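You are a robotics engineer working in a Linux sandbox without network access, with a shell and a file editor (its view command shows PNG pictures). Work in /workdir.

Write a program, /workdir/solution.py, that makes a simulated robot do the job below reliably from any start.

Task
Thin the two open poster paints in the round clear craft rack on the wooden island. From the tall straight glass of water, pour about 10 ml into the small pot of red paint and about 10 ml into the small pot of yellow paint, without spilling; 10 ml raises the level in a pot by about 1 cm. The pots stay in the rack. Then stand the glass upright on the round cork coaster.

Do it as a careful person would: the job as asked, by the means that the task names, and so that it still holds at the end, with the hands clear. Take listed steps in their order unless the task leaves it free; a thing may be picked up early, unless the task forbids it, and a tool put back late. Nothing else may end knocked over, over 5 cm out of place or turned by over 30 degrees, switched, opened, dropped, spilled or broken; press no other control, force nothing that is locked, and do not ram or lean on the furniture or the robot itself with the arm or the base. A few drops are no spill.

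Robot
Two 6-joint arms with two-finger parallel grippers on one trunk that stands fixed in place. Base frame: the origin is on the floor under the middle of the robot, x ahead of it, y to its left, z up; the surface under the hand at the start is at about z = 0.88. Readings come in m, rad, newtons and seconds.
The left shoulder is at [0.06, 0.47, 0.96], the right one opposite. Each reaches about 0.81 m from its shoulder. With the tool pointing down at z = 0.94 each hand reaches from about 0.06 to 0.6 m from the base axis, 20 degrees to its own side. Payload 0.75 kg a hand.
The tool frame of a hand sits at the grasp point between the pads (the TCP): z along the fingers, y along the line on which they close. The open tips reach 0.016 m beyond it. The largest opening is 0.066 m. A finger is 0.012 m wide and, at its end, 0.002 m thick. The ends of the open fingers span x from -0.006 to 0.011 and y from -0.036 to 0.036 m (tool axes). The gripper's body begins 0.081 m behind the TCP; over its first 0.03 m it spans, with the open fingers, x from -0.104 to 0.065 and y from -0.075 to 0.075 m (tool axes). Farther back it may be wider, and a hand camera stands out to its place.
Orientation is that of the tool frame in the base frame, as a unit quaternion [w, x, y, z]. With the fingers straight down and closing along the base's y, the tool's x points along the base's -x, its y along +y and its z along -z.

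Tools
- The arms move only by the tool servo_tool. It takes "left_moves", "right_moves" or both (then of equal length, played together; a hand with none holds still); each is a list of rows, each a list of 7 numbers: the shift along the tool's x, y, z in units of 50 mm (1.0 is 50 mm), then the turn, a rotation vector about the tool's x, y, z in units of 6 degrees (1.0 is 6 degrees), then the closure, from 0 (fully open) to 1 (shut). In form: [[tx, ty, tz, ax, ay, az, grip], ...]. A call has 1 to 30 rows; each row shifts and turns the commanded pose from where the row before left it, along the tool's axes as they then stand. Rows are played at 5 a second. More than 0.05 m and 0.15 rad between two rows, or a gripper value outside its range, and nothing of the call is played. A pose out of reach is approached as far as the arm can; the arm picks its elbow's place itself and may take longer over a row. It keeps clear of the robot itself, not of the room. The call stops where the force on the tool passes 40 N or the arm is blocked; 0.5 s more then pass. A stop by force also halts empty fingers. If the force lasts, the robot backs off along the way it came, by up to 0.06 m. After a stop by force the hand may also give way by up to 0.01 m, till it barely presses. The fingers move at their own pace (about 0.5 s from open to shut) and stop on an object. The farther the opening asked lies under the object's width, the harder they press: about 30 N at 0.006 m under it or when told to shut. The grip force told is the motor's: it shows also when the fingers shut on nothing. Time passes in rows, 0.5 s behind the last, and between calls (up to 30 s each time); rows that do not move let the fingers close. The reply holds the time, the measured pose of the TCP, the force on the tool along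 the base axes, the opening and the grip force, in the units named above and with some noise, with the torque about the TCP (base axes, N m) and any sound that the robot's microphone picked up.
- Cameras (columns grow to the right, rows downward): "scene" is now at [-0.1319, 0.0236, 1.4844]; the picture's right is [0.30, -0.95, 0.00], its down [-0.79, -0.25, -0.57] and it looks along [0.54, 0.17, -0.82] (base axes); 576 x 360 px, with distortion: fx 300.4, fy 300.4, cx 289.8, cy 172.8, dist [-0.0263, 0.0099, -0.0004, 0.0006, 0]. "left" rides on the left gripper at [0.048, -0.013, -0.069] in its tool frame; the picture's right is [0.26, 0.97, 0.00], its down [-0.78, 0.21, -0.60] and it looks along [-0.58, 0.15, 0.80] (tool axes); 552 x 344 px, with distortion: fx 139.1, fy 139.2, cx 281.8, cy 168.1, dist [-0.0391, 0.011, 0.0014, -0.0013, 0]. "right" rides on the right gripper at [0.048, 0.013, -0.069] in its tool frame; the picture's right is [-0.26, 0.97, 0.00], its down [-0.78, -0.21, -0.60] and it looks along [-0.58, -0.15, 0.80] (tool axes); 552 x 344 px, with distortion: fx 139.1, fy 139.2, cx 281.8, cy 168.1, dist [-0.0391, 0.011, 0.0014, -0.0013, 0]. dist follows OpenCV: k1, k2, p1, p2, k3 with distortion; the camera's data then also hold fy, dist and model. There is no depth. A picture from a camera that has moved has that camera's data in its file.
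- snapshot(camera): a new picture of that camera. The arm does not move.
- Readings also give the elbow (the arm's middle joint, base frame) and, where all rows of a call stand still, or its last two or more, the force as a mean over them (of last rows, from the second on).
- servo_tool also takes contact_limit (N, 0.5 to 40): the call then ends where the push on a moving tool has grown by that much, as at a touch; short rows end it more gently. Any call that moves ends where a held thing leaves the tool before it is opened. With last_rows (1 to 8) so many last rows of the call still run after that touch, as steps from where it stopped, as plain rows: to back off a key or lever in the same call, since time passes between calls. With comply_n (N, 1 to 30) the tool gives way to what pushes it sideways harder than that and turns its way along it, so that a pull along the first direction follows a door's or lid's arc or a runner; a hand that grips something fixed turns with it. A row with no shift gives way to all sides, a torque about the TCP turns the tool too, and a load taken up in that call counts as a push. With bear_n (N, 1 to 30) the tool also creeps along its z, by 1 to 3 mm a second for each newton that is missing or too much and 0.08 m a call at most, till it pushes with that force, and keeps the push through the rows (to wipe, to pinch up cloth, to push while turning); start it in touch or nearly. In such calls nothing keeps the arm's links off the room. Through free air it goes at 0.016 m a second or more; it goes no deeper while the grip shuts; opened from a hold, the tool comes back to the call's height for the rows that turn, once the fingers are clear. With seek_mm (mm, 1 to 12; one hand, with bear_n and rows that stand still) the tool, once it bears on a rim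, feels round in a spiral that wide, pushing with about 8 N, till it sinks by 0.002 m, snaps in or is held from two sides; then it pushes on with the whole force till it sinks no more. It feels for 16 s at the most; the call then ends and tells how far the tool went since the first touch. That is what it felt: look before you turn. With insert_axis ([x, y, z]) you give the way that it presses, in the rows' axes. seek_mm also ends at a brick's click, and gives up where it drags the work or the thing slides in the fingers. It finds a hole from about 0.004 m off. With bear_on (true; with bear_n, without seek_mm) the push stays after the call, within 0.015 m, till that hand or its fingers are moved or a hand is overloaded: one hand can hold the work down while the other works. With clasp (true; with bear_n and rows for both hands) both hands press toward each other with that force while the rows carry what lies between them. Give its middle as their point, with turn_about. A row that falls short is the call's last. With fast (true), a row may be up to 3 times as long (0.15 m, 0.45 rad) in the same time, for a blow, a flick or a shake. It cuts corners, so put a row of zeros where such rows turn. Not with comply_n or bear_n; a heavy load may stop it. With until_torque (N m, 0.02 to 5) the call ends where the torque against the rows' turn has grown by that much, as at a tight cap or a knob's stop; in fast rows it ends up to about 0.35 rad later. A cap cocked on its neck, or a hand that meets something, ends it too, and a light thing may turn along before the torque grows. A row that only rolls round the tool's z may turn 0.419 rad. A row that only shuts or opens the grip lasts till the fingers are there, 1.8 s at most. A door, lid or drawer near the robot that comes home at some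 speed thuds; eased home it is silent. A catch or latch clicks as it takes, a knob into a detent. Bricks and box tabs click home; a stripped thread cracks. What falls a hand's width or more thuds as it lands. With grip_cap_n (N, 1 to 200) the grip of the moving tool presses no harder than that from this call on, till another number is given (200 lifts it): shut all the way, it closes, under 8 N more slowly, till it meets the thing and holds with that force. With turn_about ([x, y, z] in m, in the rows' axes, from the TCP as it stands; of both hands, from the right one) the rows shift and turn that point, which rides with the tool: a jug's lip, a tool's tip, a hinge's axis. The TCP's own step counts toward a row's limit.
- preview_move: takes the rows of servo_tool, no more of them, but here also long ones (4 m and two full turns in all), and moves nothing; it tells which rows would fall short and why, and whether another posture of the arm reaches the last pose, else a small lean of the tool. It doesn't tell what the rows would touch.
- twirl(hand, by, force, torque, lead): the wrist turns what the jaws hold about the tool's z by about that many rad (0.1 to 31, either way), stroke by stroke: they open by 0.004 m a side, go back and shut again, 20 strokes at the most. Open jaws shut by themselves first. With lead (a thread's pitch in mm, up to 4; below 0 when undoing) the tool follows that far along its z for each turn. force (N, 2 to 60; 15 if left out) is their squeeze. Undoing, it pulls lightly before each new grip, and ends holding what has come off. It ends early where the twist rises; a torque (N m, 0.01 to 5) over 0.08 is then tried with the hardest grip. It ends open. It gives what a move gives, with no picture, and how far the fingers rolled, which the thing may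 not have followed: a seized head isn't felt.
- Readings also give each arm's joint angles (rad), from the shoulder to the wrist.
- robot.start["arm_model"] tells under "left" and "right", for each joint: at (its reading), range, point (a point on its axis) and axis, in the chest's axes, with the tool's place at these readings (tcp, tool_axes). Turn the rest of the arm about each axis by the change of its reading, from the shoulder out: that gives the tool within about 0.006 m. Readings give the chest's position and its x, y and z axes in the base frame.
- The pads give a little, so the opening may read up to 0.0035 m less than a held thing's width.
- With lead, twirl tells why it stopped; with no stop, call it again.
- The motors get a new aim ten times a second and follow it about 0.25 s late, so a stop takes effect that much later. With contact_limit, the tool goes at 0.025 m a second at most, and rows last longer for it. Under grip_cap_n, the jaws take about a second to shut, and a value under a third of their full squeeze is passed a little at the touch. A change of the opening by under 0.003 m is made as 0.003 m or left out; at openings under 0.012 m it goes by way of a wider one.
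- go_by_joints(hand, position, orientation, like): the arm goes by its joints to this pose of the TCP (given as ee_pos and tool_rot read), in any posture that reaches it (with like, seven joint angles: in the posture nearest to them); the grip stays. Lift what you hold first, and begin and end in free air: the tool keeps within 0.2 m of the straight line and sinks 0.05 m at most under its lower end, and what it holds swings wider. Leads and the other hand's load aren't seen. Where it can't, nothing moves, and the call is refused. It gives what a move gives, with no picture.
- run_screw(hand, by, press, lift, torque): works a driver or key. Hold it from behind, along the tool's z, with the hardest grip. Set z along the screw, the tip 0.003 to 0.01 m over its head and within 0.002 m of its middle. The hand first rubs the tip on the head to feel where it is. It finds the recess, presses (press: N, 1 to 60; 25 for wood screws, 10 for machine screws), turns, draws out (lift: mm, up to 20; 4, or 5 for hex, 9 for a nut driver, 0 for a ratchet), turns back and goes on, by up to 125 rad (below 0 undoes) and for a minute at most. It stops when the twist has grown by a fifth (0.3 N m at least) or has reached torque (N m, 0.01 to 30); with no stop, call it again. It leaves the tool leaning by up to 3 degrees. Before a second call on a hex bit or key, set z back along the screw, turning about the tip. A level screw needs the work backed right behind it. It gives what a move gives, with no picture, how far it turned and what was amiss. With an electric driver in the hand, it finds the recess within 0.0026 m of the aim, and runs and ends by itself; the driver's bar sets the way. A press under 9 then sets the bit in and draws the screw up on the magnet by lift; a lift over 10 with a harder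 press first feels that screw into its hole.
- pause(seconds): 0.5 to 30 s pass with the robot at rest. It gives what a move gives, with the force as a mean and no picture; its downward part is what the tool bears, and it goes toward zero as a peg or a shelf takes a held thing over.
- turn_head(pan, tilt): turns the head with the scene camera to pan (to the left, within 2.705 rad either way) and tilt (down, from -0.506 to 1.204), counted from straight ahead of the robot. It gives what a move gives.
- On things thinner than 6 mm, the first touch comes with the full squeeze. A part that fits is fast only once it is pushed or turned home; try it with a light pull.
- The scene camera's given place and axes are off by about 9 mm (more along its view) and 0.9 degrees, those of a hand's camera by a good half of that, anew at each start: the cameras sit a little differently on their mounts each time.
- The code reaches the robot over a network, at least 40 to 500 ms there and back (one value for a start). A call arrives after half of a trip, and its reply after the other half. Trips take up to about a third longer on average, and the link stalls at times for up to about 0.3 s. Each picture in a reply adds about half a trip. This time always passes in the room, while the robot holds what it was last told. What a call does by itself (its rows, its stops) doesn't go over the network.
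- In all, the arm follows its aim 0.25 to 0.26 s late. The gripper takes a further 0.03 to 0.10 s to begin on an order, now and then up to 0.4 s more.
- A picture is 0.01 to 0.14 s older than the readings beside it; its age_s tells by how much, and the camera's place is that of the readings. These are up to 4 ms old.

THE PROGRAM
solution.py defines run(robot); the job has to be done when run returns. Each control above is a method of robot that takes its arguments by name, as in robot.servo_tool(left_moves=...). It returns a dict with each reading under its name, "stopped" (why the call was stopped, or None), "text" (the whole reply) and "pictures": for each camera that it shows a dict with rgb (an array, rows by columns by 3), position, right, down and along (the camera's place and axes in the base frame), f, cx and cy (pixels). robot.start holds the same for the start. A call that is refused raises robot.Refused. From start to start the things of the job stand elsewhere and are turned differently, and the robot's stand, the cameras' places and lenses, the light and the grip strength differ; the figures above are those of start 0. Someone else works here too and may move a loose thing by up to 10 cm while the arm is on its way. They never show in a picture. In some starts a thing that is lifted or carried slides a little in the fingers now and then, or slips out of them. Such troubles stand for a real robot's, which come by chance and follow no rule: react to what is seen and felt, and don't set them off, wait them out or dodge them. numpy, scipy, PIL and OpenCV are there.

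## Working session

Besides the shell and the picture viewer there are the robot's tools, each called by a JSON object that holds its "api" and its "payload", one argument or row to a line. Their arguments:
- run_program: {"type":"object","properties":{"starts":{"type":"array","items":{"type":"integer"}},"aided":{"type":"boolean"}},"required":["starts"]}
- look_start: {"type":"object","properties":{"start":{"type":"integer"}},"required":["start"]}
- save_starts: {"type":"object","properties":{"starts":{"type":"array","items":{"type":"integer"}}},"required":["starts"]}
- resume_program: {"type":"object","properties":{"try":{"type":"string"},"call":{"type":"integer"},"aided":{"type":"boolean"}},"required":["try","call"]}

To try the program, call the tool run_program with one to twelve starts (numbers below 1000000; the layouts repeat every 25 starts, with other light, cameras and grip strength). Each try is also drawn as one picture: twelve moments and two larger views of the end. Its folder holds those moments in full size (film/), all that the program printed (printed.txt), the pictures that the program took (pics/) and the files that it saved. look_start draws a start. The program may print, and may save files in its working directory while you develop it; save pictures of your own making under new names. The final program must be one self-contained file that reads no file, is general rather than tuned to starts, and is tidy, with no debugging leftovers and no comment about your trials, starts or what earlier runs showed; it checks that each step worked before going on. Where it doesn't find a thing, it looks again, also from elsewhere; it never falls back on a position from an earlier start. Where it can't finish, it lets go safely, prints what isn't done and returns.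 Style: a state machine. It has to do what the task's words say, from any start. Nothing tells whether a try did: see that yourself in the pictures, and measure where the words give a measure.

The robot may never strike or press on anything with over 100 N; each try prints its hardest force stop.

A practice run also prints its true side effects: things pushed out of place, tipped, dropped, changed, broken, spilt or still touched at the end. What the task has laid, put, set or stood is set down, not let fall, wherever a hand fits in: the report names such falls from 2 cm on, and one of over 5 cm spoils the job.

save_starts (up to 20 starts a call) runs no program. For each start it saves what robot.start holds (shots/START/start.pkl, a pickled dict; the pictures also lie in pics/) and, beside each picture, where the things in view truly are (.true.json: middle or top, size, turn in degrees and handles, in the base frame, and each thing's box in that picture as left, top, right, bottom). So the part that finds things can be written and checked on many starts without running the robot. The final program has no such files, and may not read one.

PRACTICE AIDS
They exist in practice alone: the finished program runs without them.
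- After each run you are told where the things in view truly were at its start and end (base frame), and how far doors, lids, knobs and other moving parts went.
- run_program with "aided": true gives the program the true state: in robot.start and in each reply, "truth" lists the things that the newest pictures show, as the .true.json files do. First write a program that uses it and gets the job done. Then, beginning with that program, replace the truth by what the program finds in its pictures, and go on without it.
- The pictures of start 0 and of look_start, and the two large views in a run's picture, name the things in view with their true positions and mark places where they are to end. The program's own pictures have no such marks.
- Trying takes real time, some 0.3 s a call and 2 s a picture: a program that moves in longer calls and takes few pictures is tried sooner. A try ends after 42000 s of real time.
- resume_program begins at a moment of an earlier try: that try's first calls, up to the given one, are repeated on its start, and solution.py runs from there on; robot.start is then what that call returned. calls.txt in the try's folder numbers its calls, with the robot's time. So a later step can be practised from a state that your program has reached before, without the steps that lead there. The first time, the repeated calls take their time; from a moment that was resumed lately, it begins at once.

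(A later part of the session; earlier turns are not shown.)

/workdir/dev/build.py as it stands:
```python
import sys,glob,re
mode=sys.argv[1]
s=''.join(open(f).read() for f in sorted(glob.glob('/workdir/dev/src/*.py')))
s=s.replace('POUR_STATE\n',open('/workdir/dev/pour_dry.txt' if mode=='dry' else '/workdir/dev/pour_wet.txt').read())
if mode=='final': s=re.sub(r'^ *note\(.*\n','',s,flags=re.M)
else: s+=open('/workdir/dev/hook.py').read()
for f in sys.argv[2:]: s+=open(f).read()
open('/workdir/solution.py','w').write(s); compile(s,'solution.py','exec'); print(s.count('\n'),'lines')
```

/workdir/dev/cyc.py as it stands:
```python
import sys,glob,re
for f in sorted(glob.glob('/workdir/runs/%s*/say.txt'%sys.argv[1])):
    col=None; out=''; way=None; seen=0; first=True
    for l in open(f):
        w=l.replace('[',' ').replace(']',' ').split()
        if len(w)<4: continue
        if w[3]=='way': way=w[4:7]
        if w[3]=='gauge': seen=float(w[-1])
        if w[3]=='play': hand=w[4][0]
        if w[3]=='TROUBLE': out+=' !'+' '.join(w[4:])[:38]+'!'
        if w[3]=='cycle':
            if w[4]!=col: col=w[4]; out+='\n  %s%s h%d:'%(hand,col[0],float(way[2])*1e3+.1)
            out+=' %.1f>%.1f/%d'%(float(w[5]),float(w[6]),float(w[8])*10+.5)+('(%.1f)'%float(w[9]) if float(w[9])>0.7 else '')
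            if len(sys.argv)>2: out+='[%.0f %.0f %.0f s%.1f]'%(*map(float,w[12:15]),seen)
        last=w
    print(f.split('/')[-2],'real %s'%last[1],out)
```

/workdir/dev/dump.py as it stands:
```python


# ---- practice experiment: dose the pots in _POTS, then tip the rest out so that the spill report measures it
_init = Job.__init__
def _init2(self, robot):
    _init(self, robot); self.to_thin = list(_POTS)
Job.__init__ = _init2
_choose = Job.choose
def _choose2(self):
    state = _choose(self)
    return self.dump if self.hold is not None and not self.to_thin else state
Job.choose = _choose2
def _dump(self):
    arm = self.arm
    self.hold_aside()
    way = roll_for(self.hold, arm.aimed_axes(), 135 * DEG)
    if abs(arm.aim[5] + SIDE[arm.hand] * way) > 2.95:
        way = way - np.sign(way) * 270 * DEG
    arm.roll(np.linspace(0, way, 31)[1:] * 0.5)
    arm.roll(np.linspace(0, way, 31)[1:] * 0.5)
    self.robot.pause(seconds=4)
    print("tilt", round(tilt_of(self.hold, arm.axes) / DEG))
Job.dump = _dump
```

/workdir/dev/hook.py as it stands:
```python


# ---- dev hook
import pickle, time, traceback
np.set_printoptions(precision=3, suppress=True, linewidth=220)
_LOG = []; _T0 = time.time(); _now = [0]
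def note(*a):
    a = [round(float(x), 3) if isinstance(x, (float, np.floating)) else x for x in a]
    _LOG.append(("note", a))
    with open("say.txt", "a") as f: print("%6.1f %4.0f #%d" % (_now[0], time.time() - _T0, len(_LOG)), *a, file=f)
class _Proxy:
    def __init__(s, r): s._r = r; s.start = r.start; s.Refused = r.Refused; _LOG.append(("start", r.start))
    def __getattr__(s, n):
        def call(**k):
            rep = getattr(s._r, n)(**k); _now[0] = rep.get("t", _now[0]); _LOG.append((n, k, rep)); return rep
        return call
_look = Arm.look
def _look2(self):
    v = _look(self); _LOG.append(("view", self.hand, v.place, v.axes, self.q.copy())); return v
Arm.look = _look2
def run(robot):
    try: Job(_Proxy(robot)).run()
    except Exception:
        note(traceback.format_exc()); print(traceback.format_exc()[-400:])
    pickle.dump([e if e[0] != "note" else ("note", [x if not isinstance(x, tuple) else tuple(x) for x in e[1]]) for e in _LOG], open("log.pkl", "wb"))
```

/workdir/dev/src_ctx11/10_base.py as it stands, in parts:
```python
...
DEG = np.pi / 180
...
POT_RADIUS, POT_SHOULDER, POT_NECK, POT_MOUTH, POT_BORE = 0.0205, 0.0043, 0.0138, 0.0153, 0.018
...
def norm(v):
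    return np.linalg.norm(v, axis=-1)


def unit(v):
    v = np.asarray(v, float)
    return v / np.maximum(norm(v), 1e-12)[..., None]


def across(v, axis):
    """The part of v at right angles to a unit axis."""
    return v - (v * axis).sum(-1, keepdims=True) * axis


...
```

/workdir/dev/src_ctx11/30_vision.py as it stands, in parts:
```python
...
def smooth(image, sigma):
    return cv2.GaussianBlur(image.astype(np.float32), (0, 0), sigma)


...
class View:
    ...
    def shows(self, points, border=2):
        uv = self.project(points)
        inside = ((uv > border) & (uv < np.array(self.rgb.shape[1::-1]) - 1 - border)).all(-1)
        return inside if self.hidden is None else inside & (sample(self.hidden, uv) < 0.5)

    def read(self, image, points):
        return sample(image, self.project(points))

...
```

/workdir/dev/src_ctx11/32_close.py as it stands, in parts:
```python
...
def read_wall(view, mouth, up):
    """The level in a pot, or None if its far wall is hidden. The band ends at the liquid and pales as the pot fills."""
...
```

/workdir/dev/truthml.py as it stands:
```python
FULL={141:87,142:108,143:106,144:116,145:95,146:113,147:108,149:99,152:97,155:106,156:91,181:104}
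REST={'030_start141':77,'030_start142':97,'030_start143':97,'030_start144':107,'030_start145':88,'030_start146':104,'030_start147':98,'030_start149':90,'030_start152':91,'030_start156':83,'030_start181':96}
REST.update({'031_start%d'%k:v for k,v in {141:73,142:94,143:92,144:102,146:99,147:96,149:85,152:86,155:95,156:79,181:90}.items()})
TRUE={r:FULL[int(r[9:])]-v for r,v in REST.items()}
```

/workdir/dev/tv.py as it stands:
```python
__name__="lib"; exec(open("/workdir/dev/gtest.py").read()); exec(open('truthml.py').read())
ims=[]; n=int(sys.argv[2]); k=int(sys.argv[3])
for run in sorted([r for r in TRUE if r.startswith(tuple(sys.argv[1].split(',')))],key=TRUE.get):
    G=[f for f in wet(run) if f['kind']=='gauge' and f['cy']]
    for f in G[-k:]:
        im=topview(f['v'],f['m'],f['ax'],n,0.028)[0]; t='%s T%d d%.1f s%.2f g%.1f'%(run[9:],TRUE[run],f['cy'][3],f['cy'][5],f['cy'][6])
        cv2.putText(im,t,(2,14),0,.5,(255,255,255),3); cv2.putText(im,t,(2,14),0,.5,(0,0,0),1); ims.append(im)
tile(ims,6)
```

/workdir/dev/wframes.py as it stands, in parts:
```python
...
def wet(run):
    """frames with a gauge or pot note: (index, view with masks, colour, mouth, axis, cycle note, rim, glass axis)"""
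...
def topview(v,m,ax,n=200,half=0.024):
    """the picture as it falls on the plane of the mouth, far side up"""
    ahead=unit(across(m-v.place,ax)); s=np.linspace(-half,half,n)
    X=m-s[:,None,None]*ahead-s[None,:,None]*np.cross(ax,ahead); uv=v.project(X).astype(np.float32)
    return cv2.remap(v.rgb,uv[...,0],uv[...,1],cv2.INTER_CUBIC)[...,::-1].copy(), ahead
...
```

```bash
cd /workdir/dev; cat > tab.py <<'E'
__name__="lib"; exec(open("/workdir/dev/gtest.py").read()); exec(open('truthml.py').read())
for run in sorted(TRUE):
    if not run.startswith(tuple(sys.argv[1].split(','))): continue
    G=[f for f in wet(run) if f['kind']=='gauge' and f['cy']]
    f=G[-1]; sight=f['m']-f['v'].place; up=f['ax']; ahead=unit(across(sight,up))
    un=(POT_BORE-POT_MOUTH)*-(sight@up)/(sight@ahead+POT_MOUTH)
    print(run[:3],run[9:],f['cy'][1][0],'T',TRUE[run],'est %.1f'%f['cy'][6],'dry %.1f'%np.mean([g['cy'][3] for g in G[:2]]),'neck %.1f'%(un*1e3),'dist %.0f'%(norm(sight)*1e3),'d %.1f s %.2f'%(f['cy'][3],f['cy'][5]), 'upz',np.round(up[:2]/DEG,1))
E
python tab.py 030,031
```

```text
030 141 r T 10 est 8.3 dry 10.9 neck 2.3 dist 84 d 3.6 s 0.84 upz [-1.2 -0.3]
030 142 r T 11 est 9.2 dry 10.2 neck 2.5 dist 93 d 4.1 s 1.11 upz [-1.8 -1. ]
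030 143 r T 9 est 9.4 dry 10.4 neck 2.6 dist 92 d 0.0 s 0.80 upz [ 1.2 -1.7]
030 144 r T 9 est 9.5 dry 10.6 neck 2.9 dist 82 d 0.0 s 0.88 upz [-0.9  1.3]
030 145 r T 7 est 10.4 dry 9.2 neck 3.0 dist 82 d 0.0 s 1.05 upz [0.8 3.9]
030 146 r T 9 est 8.7 dry 10.0 neck 2.8 dist 79 d 4.3 s 0.82 upz [-0.2  4. ]
030 147 r T 10 est 7.8 dry 10.7 neck 2.5 dist 84 d 3.5 s 0.65 upz [-0.1 -1.7]
030 149 r T 9 est 7.9 dry 9.7 neck 3.3 dist 96 d 7.4 s 0.52 upz [-0.7 -1.8]
030 152 r T 6 est 8.0 dry 10.0 neck 2.9 dist 92 d 5.8 s 0.46 upz [3.  1.3]
030 156 r T 8 est 8.5 dry 9.8 neck 2.8 dist 83 d 3.5 s 0.80 upz [-0.6  2.8]
030 181 r T 8 est 10.2 dry 10.1 neck 3.0 dist 85 d 0.0 s 1.04 upz [-0.2  3.6]
031 141 y T 14 est 9.6 dry 11.3 neck 2.7 dist 83 d 0.0 s 0.42 upz [-0.7 -0.1]
031 142 y T 14 est 9.6 dry 11.6 neck 3.0 dist 82 d 0.0 s 0.80 upz [ 0.4 -1.3]
031 143 r T 14 est 10.5 dry 10.4 neck 2.6 dist 91 d 0.0 s 1.17 upz [ 1.3 -1.7]
031 144 r T 14 est 9.8 dry 9.7 neck 2.9 dist 83 d 0.0 s 1.06 upz [2.7 1.3]
031 146 y T 14 est 8.8 dry 11.3 neck 2.5 dist 80 d 3.0 s 0.63 upz [ 1.7 -1.2]
031 147 y T 12 est 9.9 dry 11.5 neck 2.3 dist 80 d 0.0 s 0.87 upz [ 1.3 -0.3]
031 149 y T 14 est 9.9 dry 10.3 neck 2.8 dist 90 d 0.0 s 0.82 upz [-3.3 -2.6]
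031 152 y T 11 est 9.1 dry 11.5 neck 2.5 dist 94 d 4.0 s 0.92 upz [ 1.7 -5.6]
031 155 y T 11 est 9.0 dry 12.1 neck 2.6 dist 82 d 4.1 s 0.91 upz [ 0.7 -5.7]
031 156 y T 12 est 10.0 dry 11.3 neck 2.7 dist 87 d 14.2 s 1.07 upz [-4.5 -2.2]
031 181 y T 14 est 10.2 dry 10.9 neck 2.8 dist 83 d 0.0 s 0.97 upz [-4.  -1.1]
```

```bash
cd /workdir/dev; python mkexp.py "141:r9.5,142:r9.5,146:r6,147:r9.5,149:r9.5,152:r9.5,143:y7.8,144:y7.8,145:y7.8,155:y5.5,156:y7.8,181:y7.8" && python build.py wet dump.py pe.py
```

```text
1814 lines
```

{"api": "run_program", "payload": {
  "starts": [141,142,143,144,145,146,147,149,152,155,156,181],
  "aided": true
}}

```text
start 141: the program ran to its end; ended at 216 s after 111 calls; force stops 0; side effects: highball tipped; spilled 76 ml or g; highball is still touched; something was spilt; picture: runs/032_start141/film.png
truly, at the start (base frame, m): tall glass middle [0.36, -0.232, 0.955], turned -8.0 degrees; poster paint pot middle [0.432, 0.108, 0.92], turned -90.0 degrees; poster paint pot middle [0.447, -0.03, 0.92], turned -90.0 degrees; coaster middle [0.714, -0.278, 0.883], turned -136.0 degrees; paint pot lid middle [0.35, 0.31, 0.886], turned -90.0 degrees; art brush middle [0.519, -0.067, 0.967], turned -90.0 degrees; paint pot lid middle [0.423, 0.013, 0.951], turned -90.0 degrees; wooden craft stick middle [0.497, -0.023, 0.983], turned -90.0 degrees; paint pot lid middle [0.35, 0.25, 0.886], turned -90.0 degrees; wooden craft stick middle [0.508, -0.024, 0.983], turned -90.0 degrees; wooden craft stick middle [0.519, -0.025, 0.984], turned -90.0 degrees; wooden craft stick middle [0.53, -0.025, 0.984], turned -90.0 degrees; poster paint pot middle [0.423, 0.013, 0.92], turned -90.0 degrees; paint pot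 lid middle [0.464, 0.03, 0.951], turned -90.0 degrees; paint pot lid middle [0.416, 0.06, 0.951], turned -90.0 degrees; poster paint pot middle [0.464, 0.03, 0.92], turned -90.0 degrees
truly, at the end (base frame, m): tall glass middle [0.192, 0.847, 1.19], turned -21.0 degrees; poster paint pot middle [0.432, 0.108, 0.92], turned -90.0 degrees; poster paint pot middle [0.447, -0.03, 0.92], turned -90.0 degrees; coaster middle [0.714, -0.278, 0.883], turned -136.0 degrees
truly, parts that move: craft turntable turns from 0 (shut) to 360 (open) degrees: -0 at the start, -0 to -0 on the way, -0 at the end
experiment 141 red False 9.5
The red paint has got about 8.9 ml.
tilt 121

start 142: the program ran to its end; ended at 235 s after 110 calls; force stops 0; side effects: highball tipped; spilled 97 ml or g; highball is still touched; something was spilt; picture: runs/032_start142/film.png
truly, at the start (base frame, m): tall glass middle [0.349, -0.183, 0.955], turned 106.0 degrees; poster paint pot middle [0.374, 0.215, 0.92], turned 1.0 degrees; poster paint pot middle [0.36, 0.07, 0.92], turned -90.0 degrees; coaster middle [0.5, -0.088, 0.883], turned -95.0 degrees; paint pot lid middle [0.329, 0.16, 0.951], turned -90.0 degrees; paint pot lid middle [0.336, 0.113, 0.951], turned -90.0 degrees; glue cap middle [0.437, 0.17, 1.029], turned -90.0 degrees; paint pot lid middle [0.378, 0.13, 0.951], turned -90.0 degrees; wooden craft stick middle [0.41, 0.077, 0.983], turned -90.0 degrees; glue cap middle [0.431, 0.238, 1.029], turned -90.0 degrees; wooden craft stick middle [0.421, 0.076, 0.983], turned -90.0 degrees; glue cap middle [0.467, 0.131, 1.023], turned -90.0 degrees; wooden craft stick middle [0.432, 0.075, 0.984], turned -90.0 degrees; poster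 paint pot middle [0.329, 0.16, 0.92], turned -90.0 degrees; poster paint pot middle [0.336, 0.113, 0.92], turned -90.0 degrees; art brush middle [0.432, 0.033, 0.967], turned -90.0 degrees
truly, at the end (base frame, m): tall glass middle [0.223, 0.785, 1.199], turned -117.0 degrees; poster paint pot middle [0.374, 0.215, 0.92], turned 1.0 degrees; poster paint pot middle [0.36, 0.07, 0.92], turned -90.0 degrees; coaster middle [0.5, -0.088, 0.883], turned -95.0 degrees
truly, parts that move: craft turntable turns from 0 (shut) to 360 (open) degrees: -0 at the start, -0 to -0 on the way, -0 at the end
experiment 142 red False 9.5
The red paint has got about 10.2 ml.
tilt 134

start 143: the program ran to its end; ended at 106 s after 56 calls; force stops 0; side effects: highball tipped; spilled 98 ml or g; highball is still touched; something was spilt; picture: runs/032_start143/film.png
truly, at the start (base frame, m): tall glass middle [0.361, -0.31, 0.955], turned 104.0 degrees; poster paint pot middle [0.378, 0.015, 0.92], turned -90.0 degrees; poster paint pot middle [0.393, -0.123, 0.92], turned -90.0 degrees; coaster middle [0.6, -0.347, 0.883], turned -179.0 degrees; art brush middle [0.465, -0.16, 0.967], turned -90.0 degrees; wooden craft stick middle [0.443, -0.116, 0.983], turned -90.0 degrees; wooden craft stick middle [0.454, -0.117, 0.983], turned -90.0 degrees; wooden craft stick middle [0.465, -0.118, 0.984], turned -90.0 degrees; wooden craft stick middle [0.476, -0.118, 0.984], turned -90.0 degrees; paint pot lid middle [0.369, -0.08, 0.951], turned -90.0 degrees; paint pot lid middle [0.41, -0.063, 0.951], turned -90.0 degrees; poster paint pot middle [0.369, -0.08, 0.92], turned -90.0 degrees; paint pot lid middle [0.35, 0.31, 0.886], turned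 -90.0 degrees; glue cap middle [0.5, -0.062, 1.023], turned -90.0 degrees; paint pot lid middle [0.362, -0.033, 0.951], turned -90.0 degrees; green pencil middle [0.51, -0.1, 0.971], turned -90.0 degrees
truly, at the end (base frame, m): tall glass middle [0.451, -0.483, 1.186], turned 43.0 degrees; poster paint pot middle [0.378, 0.015, 0.92], turned -90.0 degrees; poster paint pot middle [0.393, -0.123, 0.92], turned -90.0 degrees; coaster middle [0.6, -0.347, 0.883], turned -179.0 degrees; art brush middle [0.465, -0.16, 0.967], turned -90.0 degrees; paint pot lid middle [0.35, 0.31, 0.886], turned -90.0 degrees; wooden craft stick middle [0.454, -0.117, 0.983], turned -90.0 degrees; wooden craft stick middle [0.465, -0.117, 0.984], turned -90.0 degrees; wooden craft stick middle [0.443, -0.116, 0.982], turned -90.0 degrees; wooden craft stick middle [0.476, -0.118, 0.984], turned -90.0 degrees; paint pot lid middle [0.35, 0.25, 0.886], turned -90.0 degrees; green pencil middle [0.524, -0.105, 0.968], turned -90.0 degrees; green pencil middle [0.51, -0.1, 0.971], turned -90.0 degrees; glue cap middle [0.5, -0.062, 1.023], turned -90.0 degrees; champagne flute middle [0.798, -0.269, 1.023], turned -90.0 degrees; paint pot lid middle [0.369, -0.08, 0.951], turned -90.0 degrees
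experiment 143 yellow False 7.8
The yellow paint has got about 7.6 ml.
tilt 124

start 144: the program ran to its end; ended at 109 s after 54 calls; force stops 0; side effects: highball tipped; spilled 104 ml or g; highball is still touched; something was spilt; picture: runs/032_start144/film.png
truly, at the start (base frame, m): tall glass middle [0.362, -0.16, 0.955], turned 89.0 degrees; poster paint pot middle [0.438, 0.058, 0.92], turned -90.0 degrees; poster paint pot middle [0.453, -0.08, 0.92], turned -90.0 degrees; coaster middle [0.63, -0.269, 0.883], turned -96.0 degrees; paint pot lid middle [0.429, -0.037, 0.951], turned -90.0 degrees; wooden craft stick middle [0.503, -0.073, 0.983], turned -90.0 degrees; art brush middle [0.525, -0.117, 0.967], turned -90.0 degrees; wooden craft stick middle [0.514, -0.074, 0.983], turned -90.0 degrees; wooden craft stick middle [0.525, -0.075, 0.984], turned -90.0 degrees; paint pot lid middle [0.422, 0.01, 0.951], turned -90.0 degrees; poster paint pot middle [0.429, -0.037, 0.92], turned -90.0 degrees; paint pot lid middle [0.47, -0.02, 0.951], turned -90.0 degrees; wooden craft stick middle [0.536, -0.075, 0.984], turned -90.0 degrees; poster paint pot middle [0.422, 0.01, 0.92], turned -90.0 degrees; poster paint pot middle [0.47, -0.02, 0.92], turned -90.0 degrees; glue cap middle [0.53, 0.02, 1.029], turned -90.0 degrees
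truly, at the end (base frame, m): tall glass middle [0.441, -0.484, 1.184], turned 56.0 degrees; poster paint pot middle [0.438, 0.058, 0.92], turned -90.0 degrees; poster paint pot middle [0.453, -0.08, 0.92], turned -90.0 degrees; coaster middle [0.63, -0.269, 0.883], turned -96.0 degrees; art brush middle [0.525, -0.117, 0.967], turned -90.0 degrees; paint pot lid middle [0.3, 0.26, 0.886], turned -90.0 degrees; wooden craft stick middle [0.503, -0.073, 0.982], turned -90.0 degrees; wooden craft stick middle [0.514, -0.074, 0.983], turned -90.0 degrees; wooden craft stick middle [0.525, -0.075, 0.984], turned -90.0 degrees; wooden craft stick middle [0.536, -0.075, 0.984], turned -90.0 degrees
experiment 144 yellow False 7.8
The yellow paint has got about 8.3 ml.
tilt 124

start 145: the program ran to its end; ended at 149 s after 72 calls; force stops 0; side effects: highball tipped; spilled 85 ml or g; highball is still touched; something was spilt; picture: runs/032_start145/film.png
truly, at the start (base frame, m): tall glass middle [0.345, -0.248, 0.955], turned -131.0 degrees; poster paint pot middle [0.378, 0.039, 0.92], turned -90.0 degrees; poster paint pot middle [0.393, -0.099, 0.92], turned -90.0 degrees; coaster middle [0.617, -0.313, 0.883], turned 11.0 degrees; art brush middle [0.465, -0.136, 0.967], turned -90.0 degrees; wooden craft stick middle [0.443, -0.092, 0.983], turned -90.0 degrees; wooden craft stick middle [0.454, -0.093, 0.983], turned -90.0 degrees; wooden craft stick middle [0.465, -0.094, 0.984], turned -90.0 degrees; wooden craft stick middle [0.476, -0.094, 0.984], turned -90.0 degrees; paint pot lid middle [0.35, 0.31, 0.886], turned -90.0 degrees; paint pot lid middle [0.369, -0.056, 0.951], turned -90.0 degrees; paint pot lid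 middle [0.41, -0.039, 0.951], turned -90.0 degrees; poster paint pot middle [0.369, -0.056, 0.92], turned -90.0 degrees; paint pot lid middle [0.35, 0.25, 0.886], turned -90.0 degrees; green pencil middle [0.51, -0.076, 0.971], turned -90.0 degrees; glue cap middle [0.5, -0.038, 1.023], turned -90.0 degrees
truly, at the end (base frame, m): tall glass middle [0.46, -0.513, 1.187], turned -119.0 degrees; poster paint pot middle [0.378, 0.039, 0.92], turned -90.0 degrees; poster paint pot middle [0.393, -0.099, 0.92], turned -90.0 degrees; coaster middle [0.617, -0.313, 0.883], turned 11.0 degrees; paint pot lid middle [0.35, 0.31, 0.886], turned -90.0 degrees; art brush middle [0.465, -0.136, 0.967], turned -90.0 degrees; paint pot lid middle [0.35, 0.25, 0.886], turned -90.0 degrees; wooden craft stick middle [0.454, -0.093, 0.983], turned -90.0 degrees; wooden craft stick middle [0.465, -0.093, 0.984], turned -90.0 degrees; wooden craft stick middle [0.443, -0.092, 0.982], turned -90.0 degrees; wooden craft stick middle [0.476, -0.094, 0.984], turned -90.0 degrees
experiment 145 yellow False 7.8
The yellow paint has got about 9.2 ml.
tilt 108

start 146: the program ran to its end; ended at 343 s after 168 calls; force stops 0; side effects: highball tipped; spilled 104 ml or g; highball is still touched; something was spilt; picture: runs/032_start146/film.png
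truly, at the start (base frame, m): tall glass middle [0.494, -0.047, 0.955], turned -68.0 degrees; poster paint pot middle [0.328, 0.208, 0.92], turned -90.0 degrees; poster paint pot middle [0.343, 0.07, 0.92], turned -90.0 degrees; coaster middle [0.499, -0.172, 0.883], turned 44.0 degrees; paint pot lid middle [0.319, 0.113, 0.951], turned -90.0 degrees; paint pot lid middle [0.312, 0.16, 0.951], turned -90.0 degrees; glue cap middle [0.42, 0.17, 1.029], turned -90.0 degrees; wooden craft stick middle [0.393, 0.077, 0.983], turned -90.0 degrees; paint pot lid middle [0.36, 0.13, 0.951], turned -90.0 degrees; wooden craft stick middle [0.404, 0.076, 0.983], turned -90.0 degrees; glue cap middle [0.414, 0.238, 1.029], turned -90.0 degrees; glue cap middle [0.45, 0.131, 1.023], turned -90.0 degrees; wooden craft stick middle [0.415, 0.075, 0.984], turned -90.0 degrees; wooden craft stick middle [0.426, 0.075, 0.984], turned -90.0 degrees; poster paint pot middle [0.319, 0.113, 0.92], turned -90.0 degrees; poster paint pot middle [0.312, 0.16, 0.92], turned -90.0 degrees
truly, at the end (base frame, m): tall glass middle [0.232, 0.777, 1.183], turned 65.0 degrees; poster paint pot middle [0.328, 0.208, 0.92], turned -90.0 degrees; poster paint pot middle [0.343, 0.07, 0.92], turned -90.0 degrees; coaster middle [0.499, -0.172, 0.883], turned 44.0 degrees
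truly, parts that move: craft turntable turns from 0 (shut) to 360 (open) degrees: -0 at the start, -0 to -0 on the way, -0 at the end
experiment 146 red False 6.0
aim: the glass slid in the fingers
stand_aside: the place for the glass is too near the table's edge
The red paint has got about 6.4 ml.
tilt 133

start 147: the program ran to its end; ended at 149 s after 65 calls; force stops 0; side effects: highball tipped; spilled 96 ml or g; highball is still touched; something was spilt; picture: runs/032_start147/film.png
truly, at the start (base frame, m): tall glass middle [0.309, -0.003, 0.955], turned 34.0 degrees; poster paint pot middle [0.241, 0.258, 0.92], turned -90.0 degrees; poster paint pot middle [0.256, 0.12, 0.92], turned -90.0 degrees; coaster middle [0.402, -0.189, 0.883], turned 122.0 degrees; wooden craft stick middle [0.306, 0.127, 0.983], turned -90.0 degrees; glue cap middle [0.333, 0.22, 1.029], turned -90.0 degrees; wooden craft stick middle [0.317, 0.126, 0.983], turned -90.0 degrees; glue cap middle [0.363, 0.181, 1.023], turned -90.0 degrees; wooden craft stick middle [0.328, 0.125, 0.984], turned -90.0 degrees; wooden craft stick middle [0.339, 0.125, 0.984], turned -90.0 degrees; art brush middle [0.328, 0.083, 0.967], turned -90.0 degrees; paint pot lid middle [0.232, 0.163, 0.951], turned -90.0 degrees; paint pot lid middle [0.274, 0.18, 0.951], turned -90.0 degrees; paint pot lid middle [0.225, 0.21, 0.951], turned -90.0 degrees; glue cap middle [0.327, 0.288, 1.029], turned -90.0 degrees; green pencil middle [0.373, 0.143, 0.971], turned -90.0 degrees
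truly, at the end (base frame, m): tall glass middle [0.221, 0.774, 1.2], turned 28.0 degrees; poster paint pot middle [0.241, 0.258, 0.92], turned -90.0 degrees; poster paint pot middle [0.256, 0.12, 0.92], turned -90.0 degrees; coaster middle [0.402, -0.189, 0.883], turned 122.0 degrees
truly, parts that move: craft turntable turns from 0 (shut) to 360 (open) degrees: -0 at the start, -0 to -0 on the way, -0 at the end
experiment 147 red False 9.5
The red paint has got about 11.2 ml.
tilt 121

start 149: the program ran to its end; ended at 156 s after 73 calls; force stops 0; side effects: highball tipped; spilled 90 ml or g; highball is still touched; something was spilt; picture: runs/032_start149/film.png
truly, at the start (base frame, m): tall glass middle [0.441, -0.027, 0.955], turned 92.0 degrees; poster paint pot middle [0.486, 0.269, 0.92], turned -82.0 degrees; poster paint pot middle [0.474, 0.12, 0.92], turned -90.0 degrees; coaster middle [0.469, -0.15, 0.883], turned 43.0 degrees; paint pot lid middle [0.443, 0.21, 0.951], turned -90.0 degrees; paint pot lid middle [0.45, 0.163, 0.951], turned -90.0 degrees; poster paint pot middle [0.443, 0.21, 0.92], turned -90.0 degrees; paint pot lid middle [0.491, 0.18, 0.951], turned -90.0 degrees; poster paint pot middle [0.45, 0.163, 0.92], turned -90.0 degrees; glue cap middle [0.551, 0.22, 1.029], turned -90.0 degrees; wooden craft stick middle [0.524, 0.127, 0.983], turned -90.0 degrees; glue cap middle [0.545, 0.288, 1.029], turned -90.0 degrees; wooden craft stick middle [0.535, 0.126, 0.983], turned -90.0 degrees; poster paint pot middle [0.491, 0.18, 0.92], turned -90.0 degrees; wooden craft stick middle [0.546, 0.125, 0.984], turned -90.0 degrees; glue cap middle [0.581, 0.181, 1.023], turned -90.0 degrees
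truly, at the end (base frame, m): tall glass middle [0.218, 0.815, 1.205], turned -89.0 degrees; poster paint pot middle [0.483, 0.266, 0.92], turned -80.0 degrees; poster paint pot middle [0.477, 0.117, 0.92], turned -88.0 degrees; coaster middle [0.469, -0.15, 0.883], turned 43.0 degrees
truly, parts that move: craft turntable turns from 0 (shut) to 360 (open) degrees: -0 at the start, -0 to 2.3 on the way, 2.3 at the end
experiment 149 red False 9.5
The red paint has got about 10.3 ml.
tilt 134

start 152: the program ran to its end; ended at 148 s after 68 calls; force stops 0; side effects: highball tipped; spilled 86 ml or g; highball is still touched; something was spilt; picture: runs/032_start152/film.png
truly, at the start (base frame, m): tall glass middle [0.389, 0.021, 0.955], turned -131.0 degrees; poster paint pot middle [0.414, 0.268, 0.92], turned 80.0 degrees; poster paint pot middle [0.412, 0.12, 0.92], turned -90.0 degrees; coaster middle [0.584, -0.081, 0.883], turned -68.0 degrees; paint pot lid middle [0.381, 0.21, 0.951], turned -90.0 degrees; paint pot lid middle [0.388, 0.163, 0.951], turned -90.0 degrees; glue cap middle [0.483, 0.288, 1.029], turned -90.0 degrees; glue cap middle [0.489, 0.22, 1.029], turned -90.0 degrees; paint pot lid middle [0.429, 0.18, 0.951], turned -90.0 degrees; poster paint pot middle [0.381, 0.21, 0.92], turned -90.0 degrees; poster paint pot middle [0.388, 0.163, 0.92], turned -90.0 degrees; wooden craft stick middle [0.462, 0.127, 0.983], turned -90.0 degrees; wooden craft stick middle [0.473, 0.126, 0.983], turned -90.0 degrees; glue cap middle [0.519, 0.181, 1.023], turned -90.0 degrees; poster paint pot middle [0.429, 0.18, 0.92], turned -90.0 degrees; wooden craft stick middle [0.484, 0.125, 0.984], turned -90.0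 degrees
truly, at the end (base frame, m): tall glass middle [0.23, 0.804, 1.199], turned 126.0 degrees; poster paint pot middle [0.414, 0.268, 0.92], turned 80.0 degrees; poster paint pot middle [0.412, 0.12, 0.92], turned -90.0 degrees; coaster middle [0.584, -0.081, 0.883], turned -68.0 degrees
truly, parts that move: craft turntable turns from 0 (shut) to 360 (open) degrees: -0 at the start, -0 to -0 on the way, -0 at the end
experiment 152 red False 9.5
The red paint has got about 9.4 ml.
tilt 135

start 155: the program ran to its end; ended at 132 s after 56 calls; force stops 0; side effects: highball tipped; spilled 100 ml or g; highball is still touched; something was spilt; picture: runs/032_start155/film.png
truly, at the start (base frame, m): tall glass middle [0.327, -0.089, 0.955], turned -71.0 degrees; poster paint pot middle [0.378, 0.169, 0.92], turned -90.0 degrees; poster paint pot middle [0.393, 0.031, 0.92], turned -90.0 degrees; coaster middle [0.586, -0.15, 0.883], turned -67.0 degrees; paint pot lid middle [0.362, 0.121, 0.951], turned -90.0 degrees; paint pot lid middle [0.369, 0.074, 0.951], turned -90.0 degrees; glue cap middle [0.47, 0.131, 1.029], turned -90.0 degrees; paint pot lid middle [0.411, 0.091, 0.951], turned -90.0 degrees; glue cap middle [0.464, 0.199, 1.029], turned -90.0 degrees; poster paint pot middle [0.362, 0.121, 0.92], turned -90.0 degrees; wooden craft stick middle [0.443, 0.038, 0.983], turned -90.0 degrees; poster paint pot middle [0.369, 0.074, 0.92], turned -90.0 degrees; wooden craft stick middle [0.454, 0.037, 0.983], turned -90.0 degrees; glue cap middle [0.5, 0.092, 1.023], turned -90.0 degrees; wooden craft stick middle [0.465, 0.036, 0.984], turned -90.0 degrees; poster paint pot middle [0.411, 0.091, 0.92],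 turned -90.0 degrees
truly, at the end (base frame, m): tall glass middle [0.442, -0.486, 1.183], turned -131.0 degrees; poster paint pot middle [0.378, 0.169, 0.92], turned -90.0 degrees; poster paint pot middle [0.393, 0.031, 0.92], turned -90.0 degrees; coaster middle [0.586, -0.15, 0.883], turned -67.0 degrees; paint pot lid middle [0.35, 0.45, 0.886], turned -90.0 degrees; paint pot lid middle [0.35, 0.51, 0.886], turned -90.0 degrees; glue cap middle [0.464, 0.199, 1.029], turned -90.0 degrees; craft glue bottle middle [0.464, 0.199, 0.954], turned -90.0 degrees; glue cap middle [0.47, 0.131, 1.029], turned -90.0 degrees
experiment 155 yellow False 5.5
The yellow paint has got about 5.4 ml.
tilt 123

start 156: the program ran to its end; ended at 131 s after 65 calls; force stops 0; side effects: highball tipped; spilled 84 ml or g; highball is still touched; something was spilt; picture: runs/032_start156/film.png
truly, at the start (base frame, m): tall glass middle [0.591, -0.107, 0.955], turned -136.0 degrees; poster paint pot middle [0.45, 0.158, 0.92], turned -90.0 degrees; poster paint pot middle [0.465, 0.02, 0.92], turned -90.0 degrees; coaster middle [0.546, -0.25, 0.883], turned 37.0 degrees; paint pot lid middle [0.434, 0.11, 0.951], turned -90.0 degrees; paint pot lid middle [0.441, 0.063, 0.951], turned -90.0 degrees; poster paint pot middle [0.434, 0.11, 0.92], turned -90.0 degrees; paint pot lid middle [0.483, 0.08, 0.951], turned -90.0 degrees; poster paint pot middle [0.441, 0.063, 0.92], turned -90.0 degrees; glue cap middle [0.542, 0.12, 1.029], turned -90.0 degrees; glue cap middle [0.536, 0.188, 1.029], turned -90.0 degrees; wooden craft stick middle [0.515, 0.027, 0.983], turned -90.0 degrees; wooden craft stick middle [0.526, 0.026, 0.983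], turned -90.0 degrees; poster paint pot middle [0.483, 0.08, 0.92], turned -90.0 degrees; wooden craft stick middle [0.537, 0.025, 0.984], turned -90.0 degrees; glue cap middle [0.572, 0.081, 1.023], turned -90.0 degrees
truly, at the end (base frame, m): tall glass middle [0.448, -0.489, 1.186], turned -118.0 degrees; poster paint pot middle [0.45, 0.158, 0.92], turned -90.0 degrees; poster paint pot middle [0.465, 0.02, 0.92], turned -90.0 degrees; coaster middle [0.546, -0.25, 0.883], turned 37.0 degrees; paint pot lid middle [0.5, 0.36, 0.886], turned -90.0 degrees; glue cap middle [0.536, 0.188, 1.029], turned -90.0 degrees; paint pot lid middle [0.5, 0.3, 0.886], turned -90.0 degrees
truly, parts that move: craft turntable turns from 0 (shut) to 360 (open) degrees: -0 at the start, -0 to -0 on the way, -0 at the end
experiment 156 yellow False 7.8
The yellow paint has got about 7.5 ml.
tilt 120

start 181: the program ran to its end; ended at 123 s after 60 calls; force stops 0; side effects: highball tipped; spilled 96 ml or g; highball is still touched; something was spilt; picture: runs/032_start181/film.png
truly, at the start (base frame, m): tall glass middle [0.591, -0.107, 0.955], turned -136.0 degrees; poster paint pot middle [0.45, 0.158, 0.92], turned -90.0 degrees; poster paint pot middle [0.465, 0.02, 0.92], turned -90.0 degrees; coaster middle [0.546, -0.25, 0.883], turned 37.0 degrees; paint pot lid middle [0.434, 0.11, 0.951], turned -90.0 degrees; paint pot lid middle [0.441, 0.063, 0.951], turned -90.0 degrees; poster paint pot middle [0.434, 0.11, 0.92], turned -90.0 degrees; paint pot lid middle [0.482, 0.08, 0.951], turned -90.0 degrees; poster paint pot middle [0.441, 0.063, 0.92], turned -90.0 degrees; glue cap middle [0.542, 0.12, 1.029],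 turned -90.0 degrees; glue cap middle [0.536, 0.188, 1.029], turned -90.0 degrees; wooden craft stick middle [0.515, 0.027, 0.983], turned -90.0 degrees; poster paint pot middle [0.482, 0.08, 0.92], turned -90.0 degrees; wooden craft stick middle [0.526, 0.026, 0.983], turned -90.0 degrees; wooden craft stick middle [0.537, 0.025, 0.984], turned -90.0 degrees; glue cap middle [0.572, 0.081, 1.023], turned -90.0 degrees
truly, at the end (base frame, m): tall glass middle [0.448, -0.486, 1.192], turned -115.0 degrees; poster paint pot middle [0.45, 0.158, 0.92], turned -90.0 degrees; poster paint pot middle [0.465, 0.02, 0.92], turned -90.0 degrees; coaster middle [0.546, -0.25, 0.883], turned 37.0 degrees; paint pot lid middle [0.5, 0.36, 0.886], turned -90.0 degrees; glue cap middle [0.536, 0.188, 1.029], turned -90.0 degrees; paint pot lid middle [0.5, 0.3, 0.886], turned -90.0 degrees
truly, parts that move: craft turntable turns from 0 (shut) to 360 (open) degrees: -0 at the start, -0 to -0 on the way, -0 at the end
experiment 181 yellow False 7.8
The yellow paint has got about 7.7 ml.
tilt 123
```

```bash
cd /workdir/dev; python - <<'E'
s=open('truthml.py').read()
if '032_' not in s:
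    s=s.replace("TRUE=","REST.update({'032_start%d'%k:v for k,v in {141:76,142:97,143:98,144:104,145:85,146:104,147:96,149:90,152:86,155:100,156:84,181:96}.items()})\nTRUE=")
    open('truthml.py','w').write(s)
E
python tab.py 032; python cyc.py 032 | cut -c1-260; python tv.py 032 240 3
```

```text
032 141 r T 11 est 8.9 dry 10.8 neck 2.3 dist 85 d 4.0 s 0.73 upz [-1.1 -0.8]
032 142 r T 11 est 10.2 dry 9.9 neck 2.4 dist 93 d 0.0 s 0.99 upz [-1.9 -0.8]
032 143 y T 8 est 7.6 dry 11.9 neck 2.6 dist 101 d 4.3 s 0.35 upz [ 0.6 -1.3]
032 144 y T 12 est 8.3 dry 11.1 neck 2.7 dist 76 d 2.9 s 0.91 upz [-0.6 -1.5]
032 145 y T 10 est 9.2 dry 11.8 neck 2.6 dist 94 d 0.0 s 0.59 upz [-3.4  0.1]
032 146 r T 9 est 6.4 dry 10.1 neck 2.9 dist 76 d 4.0 s 0.34 upz [-0.3  4.3]
032 147 r T 12 est 11.2 dry 10.5 neck 2.3 dist 90 d 0.0 s 1.38 upz [ 0.1 -2. ]
032 149 r T 9 est 10.3 dry 9.9 neck 3.0 dist 82 d 0.0 s 0.99 upz [-1.6 -1.9]
032 152 r T 11 est 9.4 dry 10.1 neck 3.1 dist 90 d 4.8 s 0.93 upz [3.4 1.2]
032 155 y T 6 est 5.4 dry 11.9 neck 2.8 dist 81 d 6.0 s -0.05 upz [ 1.  -4.7]
032 156 y T 7 est 7.5 dry 11.7 neck 2.7 dist 86 d 7.1 s 0.43 upz [-4.  -2.7]
032 181 y T 8 est 7.7 dry 11.1 neck 2.9 dist 82 d 3.5 s 0.50 upz [-3.8 -0.9]
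032_start141 real 1608 
  lr h18: 70.5>10.9/0 72.7>10.7/0 74.9>10.7/0 77.1>10.2/0 78.7>9.1/0(1.7) 79.2>7.0/0(3.7) 79.4>5.4/0(5.3) 79.8>5.8/6(7.6) 79.8>4.0/7(8.9)
032_start142 real 1784 
  lr h24: 70.5>10.3/0 72.7>9.6/0 74.4>10.3/0 76.6>8.9/0(1.0) 77.6>6.8/0(3.3) 77.7>4.9/0(5.2) 78.0>3.1/5(7.4) 78.3>0.0/10(10.2)
032_start143 real 1378 
  ry h18: 70.5>12.0/0 72.7>11.8/0 74.9>12.2/0 77.1>8.1/1(2.9) 76.8>7.2/0(4.8) 76.9>5.3/1(6.3) 77.1>4.3/4(7.6)
032_start144 real 1099 
  ry h15: 70.5>10.9/0 72.7>11.3/0 74.9>10.5/0 77.0>6.9/0(3.5) 76.9>5.5/2(5.9) 76.9>2.9/9(8.3)
032_start145 real 2147 
  ry h12: 70.5>11.8/0 72.7>11.7/0 74.9>11.5/0 77.1>10.3/0(1.1) 78.1>10.4/0(1.8) 78.8>9.5/0(2.6) 79.1>10.0/0(3.0) 79.7>9.0/0(3.2) 80.1>7.9/0(4.1) 80.7>6.5/0(5.3) 80.4>4.6/3(6.9) 79.7>0.0/6(9.2)
032_start146 real 1729  !the glass slid in the fingers! !the place for the glass is too near th!
  lr h12: 70.5>10.1/0 72.7>10.1/0 74.9>10.0/0 77.1>8.5/0(1.1) 77.7>4.7/0(4.6) 77.3>4.0/3(6.4)
032_start147 real 1310 
  lr h18: 70.5>10.5/0 72.7>10.5/1 74.9>10.2/1 77.1>9.7/1 78.5>4.8/1(5.1) 78.3>4.1/10(8.4) 77.5>0.0/14(11.2)
032_start149 real 1864 
  lr h24: 70.5>9.9/0 72.7>10.0/0 74.9>10.0/0 77.1>8.9/0 78.5>7.3/0(2.5) 78.5>6.6/5(5.4) 78.7>6.3/5(7.7) 78.1>0.0/10(10.3)
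032_start152 real 1469 
  lr h18: 70.5>10.1/0 72.7>10.0/0 74.9>10.0/0 77.1>9.5/1 78.7>7.7/0(2.2) 78.8>5.4/0(4.3) 78.9>4.9/4(6.2) 79.1>4.1/6(7.8) 79.3>4.8/9(9.4)
032_start155 real 1449 
  ry h15: 70.5>11.8/0 72.7>12.0/0 74.9>10.3/1(1.0) 76.0>10.5/1(1.8) 76.5>8.8/0(3.0) 76.3>7.5/0(4.2) 76.5>6.0/0(5.4)
032_start156 real 1826 
  ry h15: 70.5>11.6/0 72.7>11.7/1 74.9>11.5/1 77.1>10.3/0(0.9) 78.3>8.5/0(2.9) 78.1>8.7/1(3.5) 79.0>6.5/0(5.1) 78.6>6.2/0(5.8) 79.4>7.1/4(7.5)
032_start181 real 1643 
  ry h15: 70.5>11.2/0 72.7>11.0/0 74.9>10.1/1(0.7) 75.8>9.3/0(1.9) 76.5>7.6/0(3.6) 76.8>6.0/0(5.2) 76.4>5.2/2(6.2) 76.9>3.5/5(7.7)
```

View /workdir/dev/s.png

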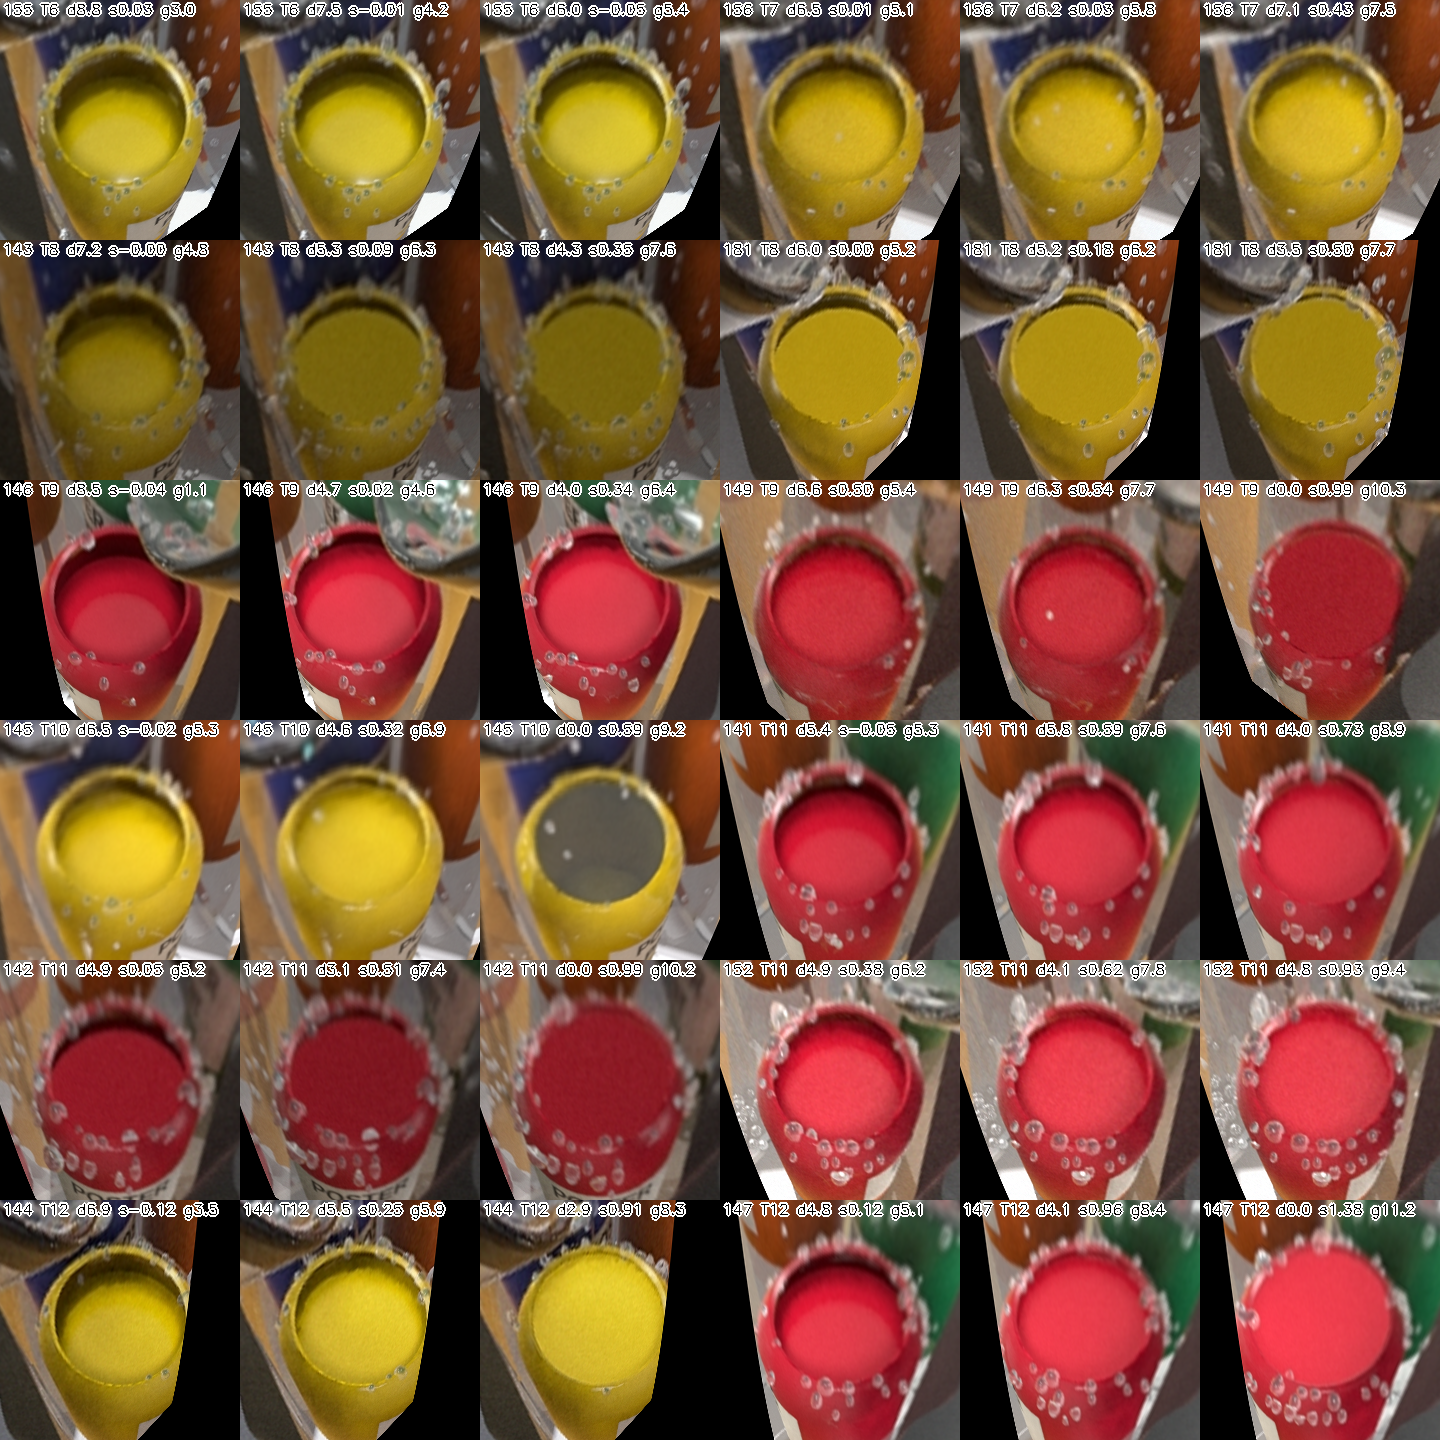

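```bash
cd /workdir/dev; cat > prof.py <<'E'
__name__="lib"; exec(open("/workdir/dev/gtest.py").read()); exec(open('truthml.py').read())
DEP=np.arange(0.0,0.026,0.00025)
def profile(view,mouth,up):
    sight=mouth-view.place; ahead,angles=unit(across(sight,up)),np.linspace(-0.5,0.5,21)[:,None]
    un=(POT_BORE-POT_MOUTH)*-(sight@up)/(sight@ahead+POT_MOUTH)
    wall=mouth+POT_BORE*(np.cos(angles)*ahead+np.sin(angles)*np.cross(up,ahead)); wall=wall[:,None]-DEP[:,None]*up
    ok=view.shows(wall[:,30])
    rgb=np.stack([view.read(smooth(view.rgb[...,c].astype(np.float32),0.4),wall) for c in range(3)],-1)
    return un,ok,rgb.astype(np.float32)
if sys.argv[0].endswith('prof.py'):
    out=[]
    for d in sorted(glob.glob('/workdir/runs/0[23]*/say.txt')):
        run=d.split('/')[-2]
        if run[:3]<'024' or 'cycle' not in open(d).read(): continue
        try: G=[f for f in wet(run) if f['kind']=='gauge' and f['cy']]
        except Exception as e: print(run,e); continue
        for f in G:
            un,ok,rgb=profile(f['v'],f['m'],f['ax'])
            out.append(dict(run=run,i=f['i'],colour=f['cy'][1],peak=f['cy'][2],cy=f['cy'],un=un,ok=ok,rgb=rgb,level=tuple(read_wall(f['v'],f['m'],f['ax']) or (None,None)),top=topview(f['v'],f['m'],f['ax'],96,0.024)[0]))
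    pickle.dump(out,open('prof.pkl','wb')); print(len(out),len({(f['run'],f['colour']) for f in out}),sorted({f['run'][:3] for f in out}))
E
time python prof.py; cat seqs.py | head -30
```

```text
1030 121 ['024', '026', '027', '028', '030', '031', '032']
__name__="lib"; exec(open("/workdir/dev/gtest.py").read())
def profile(view, mouth, up, span=0.5, pc=40):
    sight = mouth - view.place
    ahead, angles = unit(across(sight, up)), np.linspace(-span, span, 25)[:, None]
    limit = (POT_BORE - POT_MOUTH) * -(sight @ up) / (sight @ ahead + POT_MOUTH)
    depths = np.arange(0, 0.022, 0.0001)
    wall = mouth + POT_BORE * (np.cos(angles) * ahead + np.sin(angles) * np.cross(up, ahead))
    wall = wall[:, None] - depths[:, None] * up
    wall = wall[view.shows(wall[:, 50])]
    return limit*1e3, view.read(smooth(view.rgb,0.4), wall).astype(np.float16)
S=[]
for r in sorted(sum((glob.glob('/workdir/runs/%s*/log.pkl'%p) for p in sys.argv[1:]),[])):
    run=r.split('/')[-2]; L=load(run); F={f['i']:f for f in wet(run) if f['kind']=='gauge'}; pend=None; hd=None; seq=None; lastplay=None; up=UP
    for i,e in enumerate(L,1):
        if e[0]=='note':
            n=e[1]
            if n[0]=='hold' and (hd is None or seq is None or slid(hd,holdof(n))): hd=holdof(n)
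            if n[0]=='STATE' and n[1]=='aim': seq=None
            if n[0]=='play': lastplay=n
        if e[0]=='servo_tool' and seq is not None and lastplay:
            rows=np.array(list(e[1].values())[0]); h=lastplay[1]; c=np.cumsum(rows[:,5])*6*DEG
            if np.abs(rows[:,:5]).max()<1e-6 and np.abs(c).max()>4*DEG and abs(c[-1])<3*DEG:
                q=lastplay[3].copy(); lag=lastplay[4][5]*1e-3; k=np.abs(c).argmax(); q[5]+=-lag+SIDE[h]*c[k]
                pend=(tilt_of(seq['hold'],forward(h,q)[1],seq['up'])/DEG, len(rows))
        if i in F:
            f=F[i]; lim,P=profile(f['v'],f['m'],f['ax'])
            if seq is None: seq=dict(run=run,colour=f['colour'],hold=hd,up=f['ax'],steps=[(None,lim,P,i)]); S.append(seq)
            elif pend: seq['steps'].append((pend[0],lim,P,i)); pend=None
            seq['hold']=hd
for s in S: del s['hold']
real	0m10.306s
user	0m8.137s
sys	0m1.871s
```

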